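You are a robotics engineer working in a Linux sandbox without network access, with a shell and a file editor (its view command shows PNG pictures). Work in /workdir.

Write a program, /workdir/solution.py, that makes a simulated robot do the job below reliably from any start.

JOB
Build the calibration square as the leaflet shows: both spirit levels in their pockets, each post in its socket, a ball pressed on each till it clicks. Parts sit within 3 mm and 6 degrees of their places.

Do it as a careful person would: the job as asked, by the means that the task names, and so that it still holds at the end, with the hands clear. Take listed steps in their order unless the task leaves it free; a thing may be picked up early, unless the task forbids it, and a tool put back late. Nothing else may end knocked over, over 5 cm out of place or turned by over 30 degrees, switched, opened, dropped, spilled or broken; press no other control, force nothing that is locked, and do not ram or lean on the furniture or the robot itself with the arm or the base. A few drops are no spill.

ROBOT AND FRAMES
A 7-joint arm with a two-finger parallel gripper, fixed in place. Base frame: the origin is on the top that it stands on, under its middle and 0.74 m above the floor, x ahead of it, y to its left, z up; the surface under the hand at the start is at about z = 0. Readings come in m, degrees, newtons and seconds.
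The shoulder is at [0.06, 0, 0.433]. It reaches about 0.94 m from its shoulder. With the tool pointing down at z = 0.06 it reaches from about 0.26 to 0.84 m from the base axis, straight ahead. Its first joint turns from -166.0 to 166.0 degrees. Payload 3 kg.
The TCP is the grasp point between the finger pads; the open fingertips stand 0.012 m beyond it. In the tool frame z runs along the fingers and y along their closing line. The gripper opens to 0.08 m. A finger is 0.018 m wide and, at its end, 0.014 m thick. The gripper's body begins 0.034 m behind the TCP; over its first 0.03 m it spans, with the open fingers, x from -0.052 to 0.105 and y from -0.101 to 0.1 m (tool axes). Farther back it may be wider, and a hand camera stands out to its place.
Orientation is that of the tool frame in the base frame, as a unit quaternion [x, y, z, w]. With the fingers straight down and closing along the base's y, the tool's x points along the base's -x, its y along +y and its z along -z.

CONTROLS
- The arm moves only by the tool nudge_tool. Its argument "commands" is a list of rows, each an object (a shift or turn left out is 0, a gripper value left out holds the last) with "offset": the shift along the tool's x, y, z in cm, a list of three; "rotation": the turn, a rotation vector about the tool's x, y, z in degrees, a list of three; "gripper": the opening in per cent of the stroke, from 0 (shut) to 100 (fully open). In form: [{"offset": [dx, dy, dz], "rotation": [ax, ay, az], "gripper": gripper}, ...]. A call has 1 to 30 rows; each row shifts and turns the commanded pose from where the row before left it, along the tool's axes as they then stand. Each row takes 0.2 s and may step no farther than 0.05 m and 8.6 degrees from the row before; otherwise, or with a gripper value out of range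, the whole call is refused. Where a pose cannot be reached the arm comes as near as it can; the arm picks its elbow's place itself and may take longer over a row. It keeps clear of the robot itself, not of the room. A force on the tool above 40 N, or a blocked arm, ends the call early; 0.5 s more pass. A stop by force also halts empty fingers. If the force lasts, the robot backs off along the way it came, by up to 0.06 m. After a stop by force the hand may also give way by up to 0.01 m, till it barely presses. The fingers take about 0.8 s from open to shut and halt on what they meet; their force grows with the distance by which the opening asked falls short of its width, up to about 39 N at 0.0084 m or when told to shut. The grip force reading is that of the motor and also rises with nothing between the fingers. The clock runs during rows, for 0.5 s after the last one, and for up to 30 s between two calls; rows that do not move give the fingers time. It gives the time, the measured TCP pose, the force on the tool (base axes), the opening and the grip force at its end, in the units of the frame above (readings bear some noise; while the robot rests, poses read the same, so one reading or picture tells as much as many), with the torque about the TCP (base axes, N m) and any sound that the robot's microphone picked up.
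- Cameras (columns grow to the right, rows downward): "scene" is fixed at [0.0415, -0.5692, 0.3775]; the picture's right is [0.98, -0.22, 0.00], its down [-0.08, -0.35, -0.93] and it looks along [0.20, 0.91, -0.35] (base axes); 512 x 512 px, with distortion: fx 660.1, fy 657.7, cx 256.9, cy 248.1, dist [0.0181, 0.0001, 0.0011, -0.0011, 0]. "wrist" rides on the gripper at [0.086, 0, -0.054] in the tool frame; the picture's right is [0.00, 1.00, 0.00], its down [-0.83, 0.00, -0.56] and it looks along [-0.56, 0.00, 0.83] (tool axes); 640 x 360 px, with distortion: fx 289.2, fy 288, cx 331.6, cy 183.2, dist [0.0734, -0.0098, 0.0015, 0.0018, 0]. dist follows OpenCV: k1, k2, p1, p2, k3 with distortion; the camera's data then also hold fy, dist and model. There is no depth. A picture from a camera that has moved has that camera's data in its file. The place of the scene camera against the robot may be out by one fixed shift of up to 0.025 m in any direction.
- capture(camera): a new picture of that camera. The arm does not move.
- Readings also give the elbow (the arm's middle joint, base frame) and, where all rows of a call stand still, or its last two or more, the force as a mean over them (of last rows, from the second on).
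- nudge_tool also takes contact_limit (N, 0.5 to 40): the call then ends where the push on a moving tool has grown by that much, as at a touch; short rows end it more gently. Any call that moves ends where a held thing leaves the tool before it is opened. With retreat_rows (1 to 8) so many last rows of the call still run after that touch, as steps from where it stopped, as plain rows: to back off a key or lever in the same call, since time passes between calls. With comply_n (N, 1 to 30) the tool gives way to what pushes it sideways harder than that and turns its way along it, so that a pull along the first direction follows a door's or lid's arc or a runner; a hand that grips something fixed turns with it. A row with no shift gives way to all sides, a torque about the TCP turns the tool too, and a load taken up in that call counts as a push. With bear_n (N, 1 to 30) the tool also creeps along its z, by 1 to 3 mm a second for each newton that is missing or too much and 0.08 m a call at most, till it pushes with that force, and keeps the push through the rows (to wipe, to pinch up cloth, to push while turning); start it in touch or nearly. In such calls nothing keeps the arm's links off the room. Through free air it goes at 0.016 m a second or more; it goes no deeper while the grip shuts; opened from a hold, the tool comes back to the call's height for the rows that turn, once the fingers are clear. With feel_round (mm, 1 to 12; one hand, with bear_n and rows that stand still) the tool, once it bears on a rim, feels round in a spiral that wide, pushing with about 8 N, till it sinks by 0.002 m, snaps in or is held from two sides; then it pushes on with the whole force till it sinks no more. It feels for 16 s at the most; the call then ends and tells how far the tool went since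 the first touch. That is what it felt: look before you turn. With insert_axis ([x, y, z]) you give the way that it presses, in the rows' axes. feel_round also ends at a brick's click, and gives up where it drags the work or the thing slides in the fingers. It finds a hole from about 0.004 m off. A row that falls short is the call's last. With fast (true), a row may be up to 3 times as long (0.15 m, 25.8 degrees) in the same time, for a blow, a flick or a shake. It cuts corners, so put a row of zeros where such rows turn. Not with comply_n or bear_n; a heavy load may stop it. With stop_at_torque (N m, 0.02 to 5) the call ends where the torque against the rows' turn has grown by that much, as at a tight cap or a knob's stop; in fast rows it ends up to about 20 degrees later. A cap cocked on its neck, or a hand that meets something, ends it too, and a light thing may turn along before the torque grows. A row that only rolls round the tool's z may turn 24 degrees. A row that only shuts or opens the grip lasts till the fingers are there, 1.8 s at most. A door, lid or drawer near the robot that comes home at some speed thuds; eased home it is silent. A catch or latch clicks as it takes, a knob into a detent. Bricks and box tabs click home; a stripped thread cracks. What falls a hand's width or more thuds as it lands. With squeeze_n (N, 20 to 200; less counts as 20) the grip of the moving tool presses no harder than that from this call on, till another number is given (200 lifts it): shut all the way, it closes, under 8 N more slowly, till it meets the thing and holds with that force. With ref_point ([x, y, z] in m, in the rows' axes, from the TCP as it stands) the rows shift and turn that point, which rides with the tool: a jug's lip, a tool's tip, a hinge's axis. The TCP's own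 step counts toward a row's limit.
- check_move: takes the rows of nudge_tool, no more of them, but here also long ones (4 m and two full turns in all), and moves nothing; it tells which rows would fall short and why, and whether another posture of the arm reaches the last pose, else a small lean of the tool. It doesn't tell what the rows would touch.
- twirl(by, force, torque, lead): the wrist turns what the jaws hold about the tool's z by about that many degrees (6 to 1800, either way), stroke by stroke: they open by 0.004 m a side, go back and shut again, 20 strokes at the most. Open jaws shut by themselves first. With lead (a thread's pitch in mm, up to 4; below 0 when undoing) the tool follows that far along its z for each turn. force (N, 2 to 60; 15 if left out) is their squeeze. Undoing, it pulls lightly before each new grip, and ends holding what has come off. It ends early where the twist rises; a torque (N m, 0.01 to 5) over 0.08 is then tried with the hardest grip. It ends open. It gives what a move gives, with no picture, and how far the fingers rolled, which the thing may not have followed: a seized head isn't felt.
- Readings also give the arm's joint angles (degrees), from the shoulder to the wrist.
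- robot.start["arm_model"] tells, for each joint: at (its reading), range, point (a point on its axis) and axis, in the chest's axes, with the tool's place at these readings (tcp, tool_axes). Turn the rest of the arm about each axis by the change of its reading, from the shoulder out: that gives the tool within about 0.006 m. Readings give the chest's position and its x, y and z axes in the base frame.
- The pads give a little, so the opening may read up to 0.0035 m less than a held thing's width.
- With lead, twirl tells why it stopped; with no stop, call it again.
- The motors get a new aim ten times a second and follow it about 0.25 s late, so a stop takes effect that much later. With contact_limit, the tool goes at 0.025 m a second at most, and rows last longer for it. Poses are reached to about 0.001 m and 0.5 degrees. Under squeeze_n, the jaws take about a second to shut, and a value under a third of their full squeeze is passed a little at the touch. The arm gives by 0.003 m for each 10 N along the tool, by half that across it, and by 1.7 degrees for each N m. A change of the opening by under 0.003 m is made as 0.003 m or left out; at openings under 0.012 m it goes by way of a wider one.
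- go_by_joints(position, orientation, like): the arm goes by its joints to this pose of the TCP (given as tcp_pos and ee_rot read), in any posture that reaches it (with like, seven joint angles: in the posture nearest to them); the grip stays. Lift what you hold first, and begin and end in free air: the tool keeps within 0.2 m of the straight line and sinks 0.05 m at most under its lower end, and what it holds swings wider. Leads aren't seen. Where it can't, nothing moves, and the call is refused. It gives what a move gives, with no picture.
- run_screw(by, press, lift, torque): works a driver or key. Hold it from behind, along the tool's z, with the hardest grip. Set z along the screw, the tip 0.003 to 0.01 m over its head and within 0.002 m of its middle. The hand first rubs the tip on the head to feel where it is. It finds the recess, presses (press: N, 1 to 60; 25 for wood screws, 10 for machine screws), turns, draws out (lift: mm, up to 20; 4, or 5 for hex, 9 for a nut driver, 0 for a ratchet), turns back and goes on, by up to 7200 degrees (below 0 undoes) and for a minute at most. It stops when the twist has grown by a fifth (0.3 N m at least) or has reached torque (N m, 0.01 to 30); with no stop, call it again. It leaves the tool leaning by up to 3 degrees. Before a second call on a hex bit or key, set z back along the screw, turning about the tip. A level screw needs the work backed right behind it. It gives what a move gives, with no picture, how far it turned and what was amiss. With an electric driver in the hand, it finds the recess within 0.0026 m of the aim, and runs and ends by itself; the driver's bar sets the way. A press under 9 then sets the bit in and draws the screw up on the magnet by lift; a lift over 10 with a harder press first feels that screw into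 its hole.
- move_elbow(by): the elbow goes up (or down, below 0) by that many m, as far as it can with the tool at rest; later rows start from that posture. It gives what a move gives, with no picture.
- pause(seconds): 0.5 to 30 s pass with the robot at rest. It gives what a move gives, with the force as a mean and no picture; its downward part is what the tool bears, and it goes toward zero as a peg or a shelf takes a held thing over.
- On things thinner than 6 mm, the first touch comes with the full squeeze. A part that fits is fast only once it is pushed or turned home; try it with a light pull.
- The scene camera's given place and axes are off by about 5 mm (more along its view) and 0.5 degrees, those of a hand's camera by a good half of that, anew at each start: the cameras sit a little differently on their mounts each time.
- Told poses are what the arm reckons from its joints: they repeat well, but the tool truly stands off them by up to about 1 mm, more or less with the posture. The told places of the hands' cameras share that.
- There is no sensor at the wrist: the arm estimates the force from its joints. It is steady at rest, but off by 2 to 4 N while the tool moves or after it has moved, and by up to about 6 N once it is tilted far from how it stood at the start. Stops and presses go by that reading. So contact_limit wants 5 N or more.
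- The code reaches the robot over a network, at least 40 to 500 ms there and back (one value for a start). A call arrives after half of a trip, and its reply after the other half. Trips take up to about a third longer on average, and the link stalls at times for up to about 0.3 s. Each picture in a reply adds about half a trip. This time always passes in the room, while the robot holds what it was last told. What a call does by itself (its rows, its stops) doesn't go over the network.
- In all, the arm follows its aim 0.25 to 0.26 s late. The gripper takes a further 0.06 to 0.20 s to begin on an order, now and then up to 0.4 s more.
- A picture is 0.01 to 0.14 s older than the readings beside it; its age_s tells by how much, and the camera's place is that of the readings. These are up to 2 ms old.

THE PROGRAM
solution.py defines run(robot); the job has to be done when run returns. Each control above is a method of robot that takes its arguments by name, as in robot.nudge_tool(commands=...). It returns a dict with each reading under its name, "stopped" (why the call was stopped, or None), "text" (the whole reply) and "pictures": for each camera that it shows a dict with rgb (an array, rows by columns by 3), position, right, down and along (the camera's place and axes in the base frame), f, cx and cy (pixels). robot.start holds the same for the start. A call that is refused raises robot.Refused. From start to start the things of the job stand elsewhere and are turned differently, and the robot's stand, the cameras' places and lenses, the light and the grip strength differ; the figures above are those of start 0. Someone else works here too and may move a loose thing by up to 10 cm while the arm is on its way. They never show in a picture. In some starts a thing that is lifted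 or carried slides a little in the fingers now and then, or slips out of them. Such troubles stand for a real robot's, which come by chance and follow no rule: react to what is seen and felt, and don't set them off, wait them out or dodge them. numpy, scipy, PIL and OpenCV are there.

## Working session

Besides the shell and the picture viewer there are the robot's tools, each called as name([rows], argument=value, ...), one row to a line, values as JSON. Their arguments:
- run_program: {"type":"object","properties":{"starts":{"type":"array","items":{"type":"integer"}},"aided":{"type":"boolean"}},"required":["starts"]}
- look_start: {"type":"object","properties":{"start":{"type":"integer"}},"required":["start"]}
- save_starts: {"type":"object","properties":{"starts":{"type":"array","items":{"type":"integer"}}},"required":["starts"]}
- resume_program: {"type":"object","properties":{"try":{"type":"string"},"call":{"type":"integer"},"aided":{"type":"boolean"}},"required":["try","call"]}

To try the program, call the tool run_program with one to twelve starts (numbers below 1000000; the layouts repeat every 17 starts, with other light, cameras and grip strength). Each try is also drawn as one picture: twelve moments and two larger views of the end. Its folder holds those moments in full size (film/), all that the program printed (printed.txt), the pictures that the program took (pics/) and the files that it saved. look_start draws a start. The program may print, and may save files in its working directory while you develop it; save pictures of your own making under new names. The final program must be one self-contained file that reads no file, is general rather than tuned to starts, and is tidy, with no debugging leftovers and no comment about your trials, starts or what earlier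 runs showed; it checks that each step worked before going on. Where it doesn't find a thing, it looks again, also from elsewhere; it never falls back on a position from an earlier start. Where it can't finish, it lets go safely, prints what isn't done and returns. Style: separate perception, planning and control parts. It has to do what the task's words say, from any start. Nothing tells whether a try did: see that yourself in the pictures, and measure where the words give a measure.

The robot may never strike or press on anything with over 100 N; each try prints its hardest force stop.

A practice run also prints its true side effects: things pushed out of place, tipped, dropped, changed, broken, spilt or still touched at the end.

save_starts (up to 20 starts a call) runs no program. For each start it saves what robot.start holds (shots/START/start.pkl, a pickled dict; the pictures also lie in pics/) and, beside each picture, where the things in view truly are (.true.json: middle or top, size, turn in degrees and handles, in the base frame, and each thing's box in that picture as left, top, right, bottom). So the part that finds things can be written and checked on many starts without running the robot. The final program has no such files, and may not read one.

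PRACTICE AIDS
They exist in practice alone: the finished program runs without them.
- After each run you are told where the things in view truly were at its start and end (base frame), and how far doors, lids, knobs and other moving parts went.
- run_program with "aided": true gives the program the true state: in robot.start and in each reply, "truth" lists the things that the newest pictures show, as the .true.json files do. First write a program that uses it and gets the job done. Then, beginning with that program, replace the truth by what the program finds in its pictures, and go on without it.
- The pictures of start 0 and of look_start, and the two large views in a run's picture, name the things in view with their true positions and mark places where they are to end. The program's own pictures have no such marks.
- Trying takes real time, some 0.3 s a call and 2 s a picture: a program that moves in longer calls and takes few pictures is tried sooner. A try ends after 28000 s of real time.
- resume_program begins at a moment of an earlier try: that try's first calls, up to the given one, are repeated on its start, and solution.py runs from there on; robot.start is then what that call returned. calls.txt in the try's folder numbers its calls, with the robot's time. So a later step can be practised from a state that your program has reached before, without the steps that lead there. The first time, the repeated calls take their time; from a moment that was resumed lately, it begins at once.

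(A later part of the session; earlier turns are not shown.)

```bash
cd /workdir; cat dev/src/20_views.py dev/src/30_finding.py
```

```text
# =============================================================================================
# Perception
# =============================================================================================

WHITE = 160.0
HUES = {"red": (4, 16), "yellow": (46, 10), "lime": (72, 14), "green": (132, 28), "blue": (219, 16), "wood": (32, 12)}
SHADES = {
    "light": lambda r, g, b: (r + g + b) / 3,
    "dark": lambda r, g, b: -(r + g + b) / 3,
    "red": lambda r, g, b: r - 1.3 * g + 0.3 * b,
    "green": lambda r, g, b: g - (r + b) / 2,
    "blue": lambda r, g, b: b - (r + g) / 2,
    "yellow": lambda r, g, b: np.maximum((r + g) / 2 - 1.5 * b, 0),
    "lime": lambda r, g, b: g - b,
    "wood": lambda r, g, b: r - b,
}
MOUNT_SPREAD = np.array([0.004] * 3 + [0.007] * 3)
EDGE_CONTRAST = 3.5

Fit = namedtuple("Fit", "pose support seen")


class Camera:
    """What the pictures tell of the wrist camera: its error on its mount, and the colour it gives to the table."""

    def __init__(self):
        self.mount = np.zeros(6)
        self.whites = []

    def view(self, picture, opening):
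        rgb = picture["rgb"].astype(np.float32)
        brightness = rgb.sum(2)
        self.whites.append(np.median(rgb[brightness >= np.percentile(brightness, 70)], axis=0))
        tint = np.median(self.whites / np.mean(self.whites, axis=1, keepdims=True), axis=0)
        return View(picture, rgb * (WHITE / tint / np.median(np.mean(self.whites, axis=1))), self.mount, opening)


class View:
    """One picture of the wrist camera, in colours that make the table a neutral grey."""

    def __init__(self, picture, rgb, mount, opening):
        self.rgb = rgb.astype(np.float32)
        self.told = np.eye(4)
        self.told[:3, :3] = np.column_stack([picture[axis] for axis in ("right", "down", "along")])
        self.told[:3, 3] = picture["position"]
        self.focal = np.array([picture["f"], picture.get("fy", picture["f"])])
        self.centre = np.array([picture["cx"], picture["cy"]])
        self.dist = np.asarray(picture.get("dist", np.zeros(5)), float)
        self.size = np.array(self.rgb.shape[1::-1])
        self.mount = mount
        self.tool = self.told @ inverse(CAMERA_IN_TOOL)
        self.fingers = finger_boxes(opening).at(self.tool)
        self.shades = {}

    @property
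    def camera(self):
        return self.told @ pose(self.mount[:3], self.mount[3:])

    @property
    def eye(self):
        return self.camera[:3, 3]

    def from_tool(self, tool):
        """What the camera would take in with the tool at another pose; it has no picture of its own."""
        view = copy(self)
        view.tool, view.told, view.fingers = tool, tool @ CAMERA_IN_TOOL, self.fingers.at(tool @ inverse(self.tool))
        return view

    def project(self, points, camera=None):
        """The pixels of points; far outside the picture for those that the lens does not take in."""
        camera = self.camera if camera is None else camera
        local = (points - camera[:3, 3]) @ camera[:3, :3]
        depth = np.maximum(local[..., 2], 1e-3)
        x, y = np.clip(local[..., 0] / depth, -1.6, 1.6), np.clip(local[..., 1] / depth, -1.6, 1.6)
        k1, k2, p1, p2, k3 = self.dist
        r2 = x * x + y * y
        radial = 1 + r2 * (k1 + r2 * (k2 + r2 * k3))
        bent = np.stack([x * radial + 2 * p1 * x * y + p2 * (r2 + 2 * x * x),
                         y * radial + p1 * (r2 + 2 * y * y) + 2 * p2 * x * y], axis=-1)
        return np.where(local[..., 2:] > 1e-3, bent * self.focal + self.centre, -1e3)

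    def rays(self, pixels):
        matrix = np.array([[self.focal[0], 0, self.centre[0]], [0, self.focal[1], self.centre[1]], [0, 0, 1]])
        flat = cv2.undistortPoints(np.asarray(pixels, float).reshape(-1, 1, 2), matrix, self.dist).reshape(-1, 2)
        return unit(np.column_stack([flat, np.ones(len(flat))]) @ self.camera[:3, :3].T)

    def on_plane(self, pixels, z):
        rays, eye = self.rays(pixels), self.eye
        return eye + rays * ((z - eye[2]) / np.minimum(rays[:, 2], -1e-3))[:, None]

    def in_picture(self, pixels, border=3):
        return ((pixels > border) & (pixels < self.size - 1 - border)).all(-1)

    def sees(self, points, blockers=Boxes(), border=3):
        seen = self.in_picture(self.project(points), border)
        seen[seen] = ~(blockers + self.fingers.grown(0.0008)).hide(self.eye, points[seen])
        return seen

    def shade(self, name):
        """A grey picture in which things of the named kind are brighter than what surrounds them."""
        if name not in self.shades:
            self.shades[name] = SHADES[name](*np.moveaxis(self.rgb, 2, 0)).astype(np.float32)
        return self.shades[name]

    def mask(self, colour):
        """1 where the picture has the named colour, else 0."""
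        if ("mask", colour) not in self.shades:
            hue, saturation, value = cv2.split(cv2.cvtColor(cv2.GaussianBlur(self.rgb, (0, 0), 0.7), cv2.COLOR_RGB2HSV))
            middle, width = HUES[colour]
            low, high = (0.2, 0.58) if colour == "wood" else (0.56 if colour == "yellow" else 0.43, 1)
            match = (np.abs((hue - middle + 180) % 360 - 180) < width) & (saturation > low) & (saturation <= high)
            self.shades["mask", colour] = (match & (value > 0.13 * WHITE)).astype(np.float32)
        return self.shades["mask", colour]


def sample(image, pixels):
    """The image's values at these pixels, of any shape (..., 2)."""
    flat = pixels.reshape(-1, 2).astype(np.float32)
    padded = np.vstack([flat, np.zeros((-len(flat) % 1024 or 1024 * (not len(flat)), 2), np.float32)])
    values = cv2.remap(image, padded.reshape(-1, 1024, 2), None, cv2.INTER_LINEAR, borderMode=cv2.BORDER_REPLICATE)
    return values.reshape((-1,) + image.shape[2:])[:len(flat)].reshape(pixels.shape[:-1] + image.shape[2:])


def contour(view, points, T, spacing=2.0):
    """Points on the silhouette of a convex body at T, in the body's axes, and their outward normals in the picture."""
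    local = apply(inverse(view.camera) @ T, points)
    if local[:, 2].min() < 0.01:
        return np.zeros((0, 3)), np.zeros((0, 2))
    flat = local[:, :2] / local[:, 2:] * view.focal
    ring = cv2.convexHull(flat.astype(np.float32), returnPoints=False)[:, 0]
    ring = np.append(ring, ring[0])
    run = np.append(0, np.cumsum(np.linalg.norm(np.diff(flat[ring], axis=0), axis=1)))
    count = int(np.clip(run[-1] / spacing, 12, 160))
    stops = (np.arange(count) + 0.5) * run[-1] / count
    here, before, after = (np.column_stack([np.interp(stops + step, run, points[ring, k], period=run[-1]) for k in range(3)])
                           for step in (0, -0.7, 0.7))
    along = unit(view.project(apply(T, after)) - view.project(apply(T, before)))
    return here, np.column_stack([along[:, 1], -along[:, 0]])


def edge_offsets(view, shade, pixels, normals, reach):
    """How far along its normal each pixel lies from the best edge within `reach`, and that edge's contrast."""
    steps = np.arange(-reach - 1, reach + 1.01, 0.5)
    across = pixels[:, None] + steps[:, None] * normals[:, None]
    aside = normals[:, None, ::-1] * (0.7, -0.7)
    image = view.rgb if shade == "any" else view.shade(shade)
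    profile = (sample(image, across - aside) + sample(image, across) + sample(image, across + aside)) / 3
    fall = profile[:, :-3] - profile[:, 3:]
    fall = np.sqrt((fall ** 2).mean(2)) if shade == "any" else fall
    middles = steps[:-3] + 0.75
    peaks = (fall[:, 1:-1] >= fall[:, :-2]) & (fall[:, 1:-1] > fall[:, 2:])
    merit = np.where(peaks, fall[:, 1:-1], 0) / (1 + (middles[1:-1] / reach) ** 2)
    rows, best = np.arange(len(pixels)), merit.argmax(1) + 1
    left, top, right = fall[rows, best - 1], fall[rows, best], fall[rows, best + 1]
    fraction = np.clip(0.5 * (left - right) / np.minimum(left - 2 * top + right, -1e-6), -0.5, 0.5)
    return middles[best] + 0.5 * fraction, np.where(peaks[rows, best - 1], top, 0)


def visible_contours(view, outlines, T, blockers):
    """For each outline of a body at T: its shade, how many contour points it has, and those that show, with normals."""
    covered = []
    for outline in outlines:
        points, normals = contour(view, outline.points, T)
        pixels = view.project(apply(T, points))
        own = np.ones(len(points), bool)
        for corners, outward in covered:
            own &= ((pixels[:, None] - corners) * outward).sum(2).max(1) > 1.0
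        if len(points):
            covered.append((pixels, normals))
        shown = own & view.sees(apply(T, points), blockers)
        yield outline.shade, own.sum(), points[shown], normals[shown]


def fit_outlines(views, outlines, start, spread, blockers=Boxes(), reaches=(6, 4, 2.5, 2, 2), calibrate=False, axes=np.eye(3)):
    """Moves a body from the pose `start` till its outlines lie on the edges in the views.

    `spread` tells how far it may well be from there: shifts along and turns about `axes`. With
    `calibrate` the camera's mount is fitted too. The support is the share of the visible outline
    that has an edge under it; `seen` is the share of the outline that is visible.
    """
    mount = views[0].mount
    scale = np.concatenate([spread, MOUNT_SPREAD if calibrate else np.zeros(6), [0.4]])
    state = np.concatenate([np.zeros(6), mount, [0.0]])
    free = np.flatnonzero(scale)

    def body(s):
        return displaced(start, np.concatenate([axes @ s[:3], axes @ s[3:6]]))

    def misses(s):
        T, error = body(s), pose(s[6:9], s[9:12])
        return np.concatenate([((view.project(apply(T, points), view.told @ error) - found) * normals).sum(1) + s[12]
                               for view, points, found, normals in edges])

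    support = seen = 0.0
    for reach in reaches:
        T, edges, contrasts, total = body(state), [], [], 0
        for view in views:
            rows = []
            for shade, count, points, normals in visible_contours(view, outlines, T, blockers):
                total += count
                if len(points):
                    pixels = view.project(apply(T, points))
                    offsets, contrast = edge_offsets(view, shade, pixels, normals, reach)
                    rows.append((points, pixels + offsets[:, None] * normals, normals))
                    contrasts.append(contrast)
            if rows:
                edges.append((view, *map(np.vstack, zip(*rows))))
        if sum(map(len, contrasts)) < 10:
            return Fit(start, 0.0, 0.0)
        contrast = np.concatenate(contrasts)
        trust = np.clip((contrast - EDGE_CONTRAST / 2) / (2 * EDGE_CONTRAST), 0, 1)
        for _ in range(3):
            miss = misses(state)
            slopes = np.column_stack([(misses(state + 1e-3 * scale[k] * np.eye(13)[k]) - miss) / 1e-3 for k in free])
            weight = trust / (1 + (miss / (reach / 4)) ** 2)
            normal = slopes.T @ (slopes * weight[:, None]) + np.eye(len(free))
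            state[free] -= scale[free] * np.linalg.solve(normal, slopes.T @ (weight * miss) + state[free] / scale[free])
            mount[:] = state[6:12]
        support = float(np.mean((np.abs(misses(state)) < 1.0) & (contrast > EDGE_CONTRAST)))
        seen = len(contrast) / total
    return Fit(body(state), support, seen)


# ----- Finding the large things -----

def ground_grid(centre, reach, cell, z):
    steps = np.arange(-round(reach / cell), round(reach / cell) + 1) * cell
    return np.stack(np.broadcast_arrays(centre[0] + steps[:, None], centre[1] + steps, z), axis=-1)


def sharpness(eye, points):
    """How finely a camera at `eye` sees the table at these points: 1 from 0.3 m straight above."""
    way = eye - points
    return 0.09 * way[..., 2] / np.linalg.norm(way, axis=-1) ** 3


def mosaic(views, picture_of, grid, blockers, treat=lambda flat: flat):
    """The views' pictures laid out on a level grid and averaged, and how well each cell was seen."""
    total, weights = 0.0, 1e-6
    for view in views:
        coarse = grid[::4, ::4]
        seen = view.sees(coarse.reshape(-1, 3), blockers).reshape(coarse.shape[:2])
        weight = (cv2.erode(seen.astype(np.uint8), np.ones((2, 2))) * sharpness(view.eye, coarse)).astype(np.float32)
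        weight = np.kron(weight, np.ones((4, 4), np.float32))[:len(grid), :len(grid)]
        total = total + weight * treat(sample(picture_of(view), view.project(grid)))
        weights = weights + weight
    return total / weights, weights


def best_placement(evidence, weights, grid, footprint):
    """The flat pose at which a footprint holds the most evidence and the band round it the least, and that lead."""
    evidence = np.where(weights > 0.02, evidence, 0.3).astype(np.float32)
    cell = grid[1, 0, 0] - grid[0, 0, 0]
    patch = ground_grid((0, 0), np.linalg.norm(footprint.corners(), axis=2).max() + 0.02, cell, 0.005)
    best = (None, 0.0)
    for yaw in np.radians(np.arange(0, 360, 4)):
        gap = footprint.at(flat_pose(0, 0, 0, yaw)).distance(patch.reshape(-1, 3)).reshape(patch.shape[:2])
        inside, band = gap == 0, (gap > 0.005) & (gap < 0.018)
        lead = cv2.filter2D(evidence, -1, (inside / inside.sum() - band / band.sum()).astype(np.float32))
        if lead.max() > best[1]:
            best = (flat_pose(*grid.reshape(-1, 3)[lead.argmax(), :2], 0, yaw), lead.max())
    return best


def find_frame(world, views):
    """Finds the dark L, and with its sockets the camera's true place on its mount."""
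    grid, blockers = ground_grid((0.3, 0), 0.8, 0.004, BAR_TOP), world.tall_solids()
    darkness, weights = mosaic(views, lambda view: np.clip(np.log(0.9 * WHITE / (view.shade("light") + 1)), 0, 1), grid, blockers)
    guess, lead = best_placement(darkness, weights, grid, FRAME_BARS)
    if lead < 0.3:
        return
    mount = views[0].mount.copy()
    bars = [Outline(corners, "dark") for corners in FRAME_BARS.corners()]
    rough = fit_outlines(views, bars, guess, [0.01, 0.01, 0, 0, 0, 0.05], blockers, (8, 6, 4), calibrate=True)
    fit = fit_outlines(views, world.frame.outlines, rough.pose, [0.005, 0.005, 0.0005, 0, 0, 0.03], blockers, (4, 3, 2, 2), calibrate=True)
    if fit.support > 0.55:
        world.frame.pose = fit.pose
    else:
        views[0].mount[:] = mount


def find_boards(world, views):
    """Finds the two wooden boards and tells them apart by their sizes."""
    grid, blockers = ground_grid(world.frame.pose[:3, 3], 0.8, 0.004, 0.014), STAND + world.solids(world.post_board, world.ball_board)
    wood, weights = mosaic(views, lambda view: view.mask("wood"), grid, world.tall_solids())
    boards, footprint = (world.post_board, world.ball_board), Boxes([pose()], [(0.105, 0.023, 0.01)])
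    for board in boards:
        board.pose = None
    for _ in boards:
        guess, lead = best_placement(wood, weights, grid, footprint)
        if lead < 0.45:
            return
        wood[footprint.at(guess).distance(grid.reshape(-1, 3)).reshape(wood.shape) < 0.015] = 0
        fits = {board: fit_outlines(views, board.outlines, guess, [0.01, 0.01, 0, 0, 0, 0.05], blockers, (8, 6, 4, 3, 2))
                for board in boards if board.pose is None}
        board = max(fits, key=lambda option: fits[option].support)
        if fits[board].support > 0.4:
            board.pose = fits[board].pose


def meeting_points(eye_a, rays_a, eye_b, rays_b):
    """Where pairs of rays come nearest to each other, and by how much they miss; without end if nearly parallel."""
    cosine, apart = (rays_a * rays_b).sum(-1), eye_b - eye_a
    along_a, along_b, sine2 = rays_a @ apart, rays_b @ apart, np.maximum(1 - cosine ** 2, 1e-9)
    near_a = eye_a + rays_a * ((along_a - cosine * along_b) / sine2)[..., None]
    near_b = eye_b + rays_b * ((cosine * along_a - along_b) / sine2)[..., None]
    return (near_a + near_b) / 2, np.where(sine2 > 0.12 ** 2, np.linalg.norm(near_a - near_b, axis=-1), np.inf)


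def raised_features(views):
    """The places of features that two views share and that stand well above the table: mostly the leaflet's print."""
    sift, features, found = cv2.SIFT_create(1200), [], [np.zeros((0, 3))]
    for view in views:
        keys, descriptors = sift.detectAndCompute(np.clip(view.shade("light"), 0, 255).astype(np.uint8), None)
        if len(keys) > 2:
            features.append((view.eye, view.rays([key.pt for key in keys]), descriptors))
    for (eye_a, rays_a, marks_a), (eye_b, rays_b, marks_b) in combinations(features, 2):
        pairs = np.array([(best.queryIdx, best.trainIdx) for best, second in cv2.BFMatcher().knnMatch(marks_a, marks_b, 2)
                          if best.distance < 0.8 * second.distance], int).reshape(-1, 2)
        points, miss = meeting_points(eye_a, rays_a[pairs[:, 0]], eye_b, rays_b[pairs[:, 1]])
        found.append(points[(miss < 0.002) & (points[:, 2] > 0.04) & (points[:, 2] < 0.27)])
    return np.vstack(found)


def find_leaflet(world, views):
    """Finds the sloping plane of the print, then slides the page along it till its edges fit."""
    points, frame = raised_features(views), world.frame.pose[:3, 3]
    points = points[(STAND.distance(points) > 0.02) & (np.linalg.norm(points - frame, axis=1) < 0.8)]
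    best = (np.zeros(len(points), bool), 0.0, 0.0)
    for yaw in np.radians(np.arange(0, 360, 1.0)):
        foot = points @ flat_pose(0, 0, 0, yaw)[:3, 1] - points[:, 2] / np.tan(LEAFLET_SLOPE)
        together = np.abs(foot - foot[::max(1, len(foot) // 80), None]) < 0.005
        if together.size and together.sum(1).max() > best[0].sum():
            on_page = together[together.sum(1).argmax()]
            best = (on_page, yaw, foot[on_page].mean())
    on_page, yaw, foot = best
    if on_page.sum() < 25:
        return
    plane = flat_pose(0, 0, 0, yaw) @ pose((0, foot, 0))
    low, high = np.percentile(points[on_page] @ plane[:3, 0], (3, 97))
    room = max(0.0, (LEAFLET_WIDTH - (high - low)) / 2)
    fits = [fit_outlines(views, world.leaflet.outlines, plane @ pose(((low + high) / 2 + along, 0, 0)),
                         [0.008, 0.004, 0, 0, 0, 0.03], STAND, (7, 4, 2), axes=plane[:3, :3])
            for along in np.arange(-room, room + 0.006, 0.012)]
    fit = max(fits, key=lambda option: option.support)
    if fit.support > 0.5:
        world.leaflet.pose = fit.pose
```

```bash
cd /workdir; cat dev/src/32_parts.py
```

```text
# ----- Finding the parts -----

WELL_SEEN = 0.55
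BALL_LIKE = 0.4


def occluders(world, part=None):
    """What may hide a part: all other solids, shrunk so that they do not hide what merely touches them."""
    return STAND + world.solids(part).grown(-0.001)


def best_views(views, point, blockers, count=6):
    """The views that show a point from nearest by."""
    showing = [view for view in views if view.sees(point[None], blockers, border=8)[0]]
    return sorted(showing, key=lambda view: np.linalg.norm(view.eye - point))[:count]


def resting_pose(world, part, T):
    """The nearest pose in which a post or a level can rest, and how far it may be from that; T if there is none."""
    x, y, z = T[:3, 3]
    floor, lean = world.floor_under(T[None, :3, 3])[0], lean_of(T)
    if part.kind == "post" and lean < np.radians(8):
        heights = np.array([SPIGOT, POST_BOARD_TOP, SOCKET_TOP])
        return pose((x, y, heights[np.abs(heights - z).argmin()])), [0.004, 0.004, 0.001, 0.012, 0.012, 0]
    if part.kind == "post" and abs(lean - np.pi / 2) < np.radians(5) and abs(z - floor - POST_RADIUS) < 0.004:
        return pose_along((x, y, floor + POST_RADIUS), T[:3, 2] * (1, 1, 0)), [0.004, 0.004, 0.001, 0.01, 0.01, 0.1]
    if part.kind == "level" and abs(T[2, 0]) < 0.1 and abs(z - floor - LEVEL_HALF[2]) < 0.004:
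        roll = np.round(np.arctan2(T[2, 1], T[2, 2]) / (np.pi / 2)) * np.pi / 2
        return flat_pose(x, y, floor + LEVEL_HALF[2], yaw_of(T)) @ pose(turn=roll * EX), [0.004, 0.004, 0.001, 0, 0, 0.1]
    return T, [0.003, 0.003, 0.003, 0.1, 0.1, 0.1]


def blob_rays(view, colour):
    """The rays through the middles of the patches of one colour."""
    _, _, stats, middles = cv2.connectedComponentsWithStats(view.mask(colour).astype(np.uint8))
    middles = middles[1:][stats[1:, cv2.CC_STAT_AREA] >= 8]
    return view.rays(middles) if len(middles) else np.zeros((0, 3))


def coloured_spots(views, colour, blockers):
    """Places near the table that show a colour in two views or more, those seen most often first."""
    rays, points = [(view.eye, blob_rays(view, colour)) for view in views], [np.zeros((0, 3))]
    for (eye_a, rays_a), (eye_b, rays_b) in combinations(rays, 2):
        meeting, miss = meeting_points(eye_a, rays_a[:, None], eye_b, rays_b[None])
        points.append(meeting[(miss < 0.008) & (meeting[..., 2] > -0.008) & (meeting[..., 2] < 0.15)])
    points, spots = np.vstack(points), []
    points = points[blockers.distance(points) > 0.008]
    while len(points) and len(spots) < 5:
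        close = np.linalg.norm(points[:, None] - points, axis=2) < 0.014
        group = close[close.sum(1).argmax()]
        spots.append(np.median(points[group], axis=0))
        points = points[~group]
    return spots


def colour_fill(views, part, poses, blockers):
    """For each pose, the share of the part's core that shows its colour."""
    ends = (-0.018 * EX, 0.018 * EX) if part.kind == "level" else (0.002 * UP, (POST_LENGTH[part.colour] - 0.002) * UP)
    core = np.array([apply(T, np.linspace(*ends, 12)) for T in poses])
    hits = seen = 0.0
    for view in views:
        shown = view.sees(core.reshape(-1, 3), blockers).reshape(core.shape[:2])
        hits = hits + (shown * sample(view.mask(part.colour), view.project(core))).sum(1)
        seen = seen + shown.sum(1)
    return hits / (seen + 1)


def fit_coloured(world, part, views, guess, reaches=(6, 4, 2.5, 2)):
    """The pose of a level or a post near `guess`; no support unless the outline is filled with its colour."""
    start, spread = resting_pose(world, part, guess)
    fit = fit_outlines(views, part.outlines[:1], start, spread, occluders(world, part), reaches)
    return fit if colour_fill(views, part, [fit.pose], occluders(world, part))[0] > 0.55 else Fit(guess, 0.0, 0.0)


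def likely_poses(world, part, spot):
    """Sets of poses that a level or a post with its middle near `spot` may have, the likeliest set first."""
    level_axes = circle(1.0, 0, count=72)[:36]
    floor = world.floor_under(spot[None])[0]
    if part.kind == "level":
        along = pose(turn=-np.pi / 2 * EY)
        yield [pose_along((*spot[:2], floor + LEVEL_HALF[2]), axis) @ along for axis in level_axes]
    else:
        along = pose(-POST_LENGTH[part.colour] / 2 * UP)
        holes = [apply(world.frame.pose, (*socket, SOCKET_TOP)) for socket in SOCKETS.values()]
        if world.post_board.pose is not None:
            holes += [apply(world.post_board.pose, (x, 0, POST_BOARD_TOP)) for x in BOARD_STATIONS]
        yield [pose(min(holes, key=lambda hole: np.linalg.norm(hole - spot)))]
        yield [pose_along((*spot[:2], floor + POST_RADIUS), axis) @ along for axis in level_axes]
    yield [pose_along(spot, axis) @ along for axis in directions(1200)[:600]]


def fit_at_spot(world, part, views, spot):
    """The best fit of a level or a post whose middle is near `spot`."""
    blockers, best = occluders(world, part), Fit(None, 0.0, 0.0)
    for handicap, poses in zip((0, 0.08, 0.16), likely_poses(world, part, spot)):
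        fill = colour_fill(views, part, poses, blockers)
        if fill.max() > 0.4 and best.support < 0.75:
            fit = fit_coloured(world, part, views, poses[fill.argmax()], (8, 6, 4, 2.5, 2))
            best = fit if fit.support - handicap > best.support else best
    if part.kind == "post" and best.support and lean_of(best.pose) > np.radians(45):
        ends = (best.pose, best.pose @ pose(POST_LENGTH[part.colour] * UP, np.pi * EY))
        best = best._replace(pose=max(ends, key=lambda T: steel_contrast(views, part, T, blockers)))
    return best


def steel_contrast(views, post, T, blockers):
    """The mean contrast along the outlines of a post's spigot and pin, which tells its two ends apart."""
    contrasts = [edge_offsets(view, shade, view.project(apply(T, points)), normals, 1.0)[1] for view in views
                 for shade, _, points, normals in list(visible_contours(view, post.outlines, T, blockers))[1:] if len(points)]
    return np.minimum(np.concatenate(contrasts), 4 * EDGE_CONTRAST).mean() if contrasts else 0.0


def edge_directions(flat):
    """The edges of a laid-out picture as complex numbers whose angle is twice their direction."""
    flat = cv2.GaussianBlur(np.log(flat + 8), (0, 0), 0.6)
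    slope = cv2.Sobel(flat, -1, 1, 0, scale=1 / 8) + 1j * cv2.Sobel(flat, -1, 0, 1, scale=1 / 8)
    return (slope ** 2 / (np.abs(slope) + 1e-6) / (np.abs(slope) + 0.025)).mean(2)


def round_spots(world, views):
    """Places on the table and on the boards that are ringed by edges as a ball is, the roundest first."""
    cell, spots = 0.002, []
    patch = ground_grid((0, 0), 0.02, cell, 0)
    offset = patch[..., 1] + 1j * patch[..., 0]
    ring = np.exp(-((np.abs(offset) - BALL_RADIUS - 0.0005) / 0.002) ** 2)
    kernel = ring * np.exp(2j * np.angle(offset)) / ring.sum()
    for place, reach, floor in ((world.frame, 0.8, 0.0), (world.ball_board, 0.12, BALL_BOARD_TOP), (world.post_board, 0.12, POST_BOARD_TOP)):
        if place.pose is not None:
            grid = ground_grid(place.pose[:3, 3], reach, cell, floor + BALL_HEIGHT)
            edges, weights = mosaic(views, lambda view: view.rgb, grid, world.tall_solids(), edge_directions)
            roundness = sum(cv2.filter2D(take(edges).astype(np.float32), -1, take(kernel).astype(np.float32)) for take in (np.real, np.imag))
            peaks = (roundness == cv2.dilate(roundness, np.ones((7, 7)))) & (roundness > 0.1) & (weights > 0.1)
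            points = grid[peaks]
            free = (world.floor_under(points) == floor) & (world.solids(world.ball_board, world.post_board).distance(points) > 0.004)
            spots += zip(roundness[peaks][free], points[free])
    return [spot for _, spot in sorted(spots, key=lambda item: -item[0])[:40]]


def ball_likeness(view, centres, blockers):
    """How well the picture round each centre matches a grey ball lit from above, over its own soft shadow."""
    u, v = ground_grid((0, 0), 1.8, 0.2, 0).reshape(-1, 3).T[:2]
    u, v = u[np.hypot(u, v) < 1.85], v[np.hypot(u, v) < 1.85]
    ray = unit(centres - view.eye)[:, None]
    right = unit(np.cross(ray, UP + 1e-6 * EX))
    across = u[:, None] * right + v[:, None] * np.cross(right, ray)
    height = across[..., 2] - ray[..., 2] * np.sqrt(np.maximum(1 - u * u - v * v, 0))
    to_floor = across - ray * (across[..., 2:] + BALL_HEIGHT / BALL_RADIUS) / np.minimum(ray[..., 2:], -0.1)
    inside = np.clip((1.08 - np.hypot(u, v)) / 0.16, 0, 1)
    expected = inside * (0.71 + 0.36 * height) + (1 - inside) * (1 - 1.1 / (to_floor ** 2).sum(2) ** 2)
    points = centres[:, None] + BALL_RADIUS * across
    rgb = sample(view.rgb, view.project(points))
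    light = rgb.mean(2)
    usual = np.percentile(light[:, inside == 1], 70, axis=1, keepdims=True)
    black, grey = light < 0.4 * usual, (np.ptp(rgb, axis=2) < 0.17 * light + 4) & (rgb[..., 1] < 1.05 * light + 2)
    middle = len(centres) // 2
    behind = centres[middle] + 0.9 * BALL_RADIUS * to_floor[middle]
    shown = view.sees(points[middle], blockers) & ((inside == 1) | ~blockers.hide(view.eye, behind))
    weight = shown * (grey | (inside == 1)) * ~black + 1e-9
    a, b = (values - np.average(values, 1, weight, keepdims=True) for values in (light, expected))
    match = (weight * a * b).sum(1) / np.sqrt((weight * (a * a + (0.025 * usual) ** 2)).sum(1) * (weight * b * b).sum(1) + 1e-9)
    plain = (grey | black)[:, inside == 1].mean(1) - np.maximum(black[:, inside == 1].mean(1) - 0.35, 0)
    return match * plain ** 2 * (usual[:, 0] > 0.25 * WHITE)


def fit_ball(world, ball, views, guess):
    """Where a ball rests near `guess`, by its shading. The support is how much more it is like a ball there than beside."""
    blockers, centre = occluders(world, ball), guess[:3, 3]

    def likeness(centres):
        return np.average([ball_likeness(view, centres, blockers) for view in views], 0, [sharpness(view.eye, centre) for view in views])

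    for span in (0.008, 0.002):
        centres = ground_grid(centre, span, span / 4, centre[2]).reshape(-1, 3)
        centre = centres[likeness(centres).argmax()]
    around = likeness(np.insert(circle(0.011, centre[2], centre[:2], 16), 8, centre, axis=0))
    return Fit(shifted(guess, centre - guess[:3, 3]), around[8] - max(0.0, np.delete(around, 8).max()) / 2, 1.0)


def collar_pose(world, ball, views, T):
    """T turned so that the ball's collar lies where the views show black. A ball that shows none stands on it."""
    centre, blockers = T[:3, 3], occluders(world, ball)
    axes = [UP] + [axis for axis in directions(900) if axis[2] < 0.45]
    collar = np.vstack([circle(0.0025, -BALL_HEIGHT, count=6), circle(0.0048, -BALL_HEIGHT, count=12), circle(0.005, -0.009, count=12)])
    points = np.array([apply(pose_along(centre, axis), collar) for axis in axes])
    score = np.zeros(len(axes))
    for view in views:
        ray = unit(centre - view.eye)
        depth = (points - centre) @ ray
        off_ball = np.linalg.norm(points - centre - depth[..., None] * ray, axis=2) > BALL_RADIUS + 0.0004
        shown = view.sees(points.reshape(-1, 3), blockers).reshape(depth.shape) & ((depth < 0) | off_ball)
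        usual = np.percentile(sample(view.shade("light"), view.project(centre + 0.008 * directions(40))), 70)
        blackness = np.clip((0.5 - sample(view.shade("light"), view.project(points)) / usual) / 0.15, -1, 1)
        score += (shown * blackness).mean(1) * sharpness(view.eye, centre)
    score[0] = max(score[0], 0) + 0.12 * sum(sharpness(view.eye, centre) for view in views)
    return pose_along(centre, axes[score.argmax()])


def bubble_pose(world, level, views, T):
    """T rolled about the level's length so that z leaves the face with the bubble, or else the face seen least."""
    blockers, options = occluders(world, level), [T @ pose(turn=k * np.pi / 2 * EX) for k in (0, 1, -1, 2)]
    marks = np.array([(x, y, LEVEL_HALF[2]) for x in (0, -0.013, 0.013) for y in (-0.0012, 0.0012)])
    scores = []
    for option in options:
        points, score = apply(option, marks), 0.0
        for view in views:
            facing = unit(view.eye - points[0]) @ option[:3, 2]
            if facing > 0.3 and view.sees(points, blockers).all():
                rgb = sample(view.rgb, view.project(points))
                paleness = rgb[:, 2] / (rgb[:, 1] + 1)
                score += (paleness[:2].mean() - paleness[2:].mean() - 0.08) * facing * sharpness(view.eye, points[0])
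        scores.append(score)
    return options[int(np.argmax(scores))]


def fit_part(world, part, views, guess):
    """The pose of a part near `guess`, with the side that it turns up."""
    if part.kind != "ball":
        fit = fit_coloured(world, part, views, guess)
        return fit._replace(pose=bubble_pose(world, part, views, fit.pose)) if part.kind == "level" else fit
    if part.place is not None:
        return fit_outlines(views, part.outlines[:1], guess, [0.002] * 3 + [0] * 3, occluders(world, part), (4, 2.5, 2))
    fit = fit_ball(world, part, views, guess)
    return fit._replace(pose=collar_pose(world, part, views, fit.pose))


def find_coloured(world, part, views):
    blockers, fits = occluders(world, part), []
    for spot in coloured_spots(views, part.colour, blockers.grown(-0.008) + world.tall_solids()):
        showing = best_views(views, spot, blockers)
        if len(showing) >= 2 and not any(fit.support > 0.75 for fit in fits):
            fits.append(fit_at_spot(world, part, showing, spot))
    fits = [fit for fit in fits if fit.support > WELL_SEEN]
    if fits:
        T = max(fits, key=lambda fit: fit.support).pose
        part.pose = bubble_pose(world, part, best_views(views, T[:3, 3], blockers), T) if part.kind == "level" else T


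def find_balls(world, wanted, views):
    found = []
    for spot in round_spots(world, views):
        showing = best_views(views, spot, occluders(world), 4)
        if len(showing) >= 2 and within_reach(spot[None])[0]:
            found.append((fit_ball(world, wanted[0], showing, pose(spot)), showing))
    for fit, showing in sorted(found, key=lambda item: -item[0].support):
        vacant = world.solids(world.ball_board, world.post_board).distance(fit.pose[None, :3, 3])[0] > 0.005
        if wanted and vacant and fit.support > BALL_LIKE:
            ball = wanted.pop(0)
            ball.pose = collar_pose(world, ball, showing, fit.pose)


def within_reach(points):
    """Whether these places on the table are neither too far for the arm nor well under its stand."""
    covered = Boxes(STAND.poses[:1], STAND.halves[:1] + (-0.03, -0.03, 1)).distance(points) == 0
    return (np.linalg.norm(points - SHOULDER, axis=1) < 1.02) & ~covered


# ----- Keeping the world up to date -----

def check_thing(world, thing, views):
    """Refines a thing's pose from the views that show it; forgets the pose if they show that it is not there."""
    showing = best_views(views, thing.middle, occluders(world, thing), 4 if thing in world.parts else 12)
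    if sum(sharpness(view.eye, thing.middle) for view in showing) < 0.5:
        return
    if thing in world.parts:
        fit = fit_part(world, thing, showing, thing.pose)
    else:
        fit = fit_outlines(views if thing is world.frame else showing, thing.outlines, thing.pose, [0.004, 0.004, 0.0003, 0, 0, 0.03],
                           occluders(world, thing), (5, 3, 2), calibrate=thing is world.frame and len(showing) > 3)
    thing.pose = fit.pose if fit.support > {"ball": BALL_LIKE, "level": 0.65, "post": 0.65}.get(thing.kind, 0.4) else None


def update_world(world, views):
    """Checks the known things against fresh views and looks in them for the others."""
    if world.frame.pose is not None:
        check_thing(world, world.frame, views)
    if world.frame.pose is None:
        find_frame(world, views)
        if world.frame.pose is None:
            return
        for place in world.places:
            for part in place.parts:
                part.pose = place.pose if part.place is place else part.pose
    if world.leaflet.pose is None:
        find_leaflet(world, views)
    for thing in [world.post_board, world.ball_board] + world.parts:
        if thing.pose is not None:
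            check_thing(world, thing, views)
        if thing.place is not None and (thing.pose is None or not is_seated(thing, thing.place)):
            thing.place = None
    if world.post_board.pose is None or world.ball_board.pose is None:
        find_boards(world, views)
    for part in sorted(world.levels + list(world.posts.values()), key=lambda part: -POST_LENGTH.get(part.colour, 0)):
        if part.pose is None:
            find_coloured(world, part, views)
    if any(ball.pose is None for ball in world.balls):
        find_balls(world, [ball for ball in world.balls if ball.pose is None], views)


def is_seated(part, place):
    """Whether a part lies at its place as closely as the pictures can tell."""
    if place.holder.pose is None:
        return False
    axis = 0 if part.kind == "level" else 2
    askew = np.arccos(min(1.0, abs(part.pose[:3, axis] @ place.pose[:3, axis])))
    return gap_between(part.pose, place.pose) < 0.003 and max(askew, lean_of(part.pose)) < np.radians(6)
```

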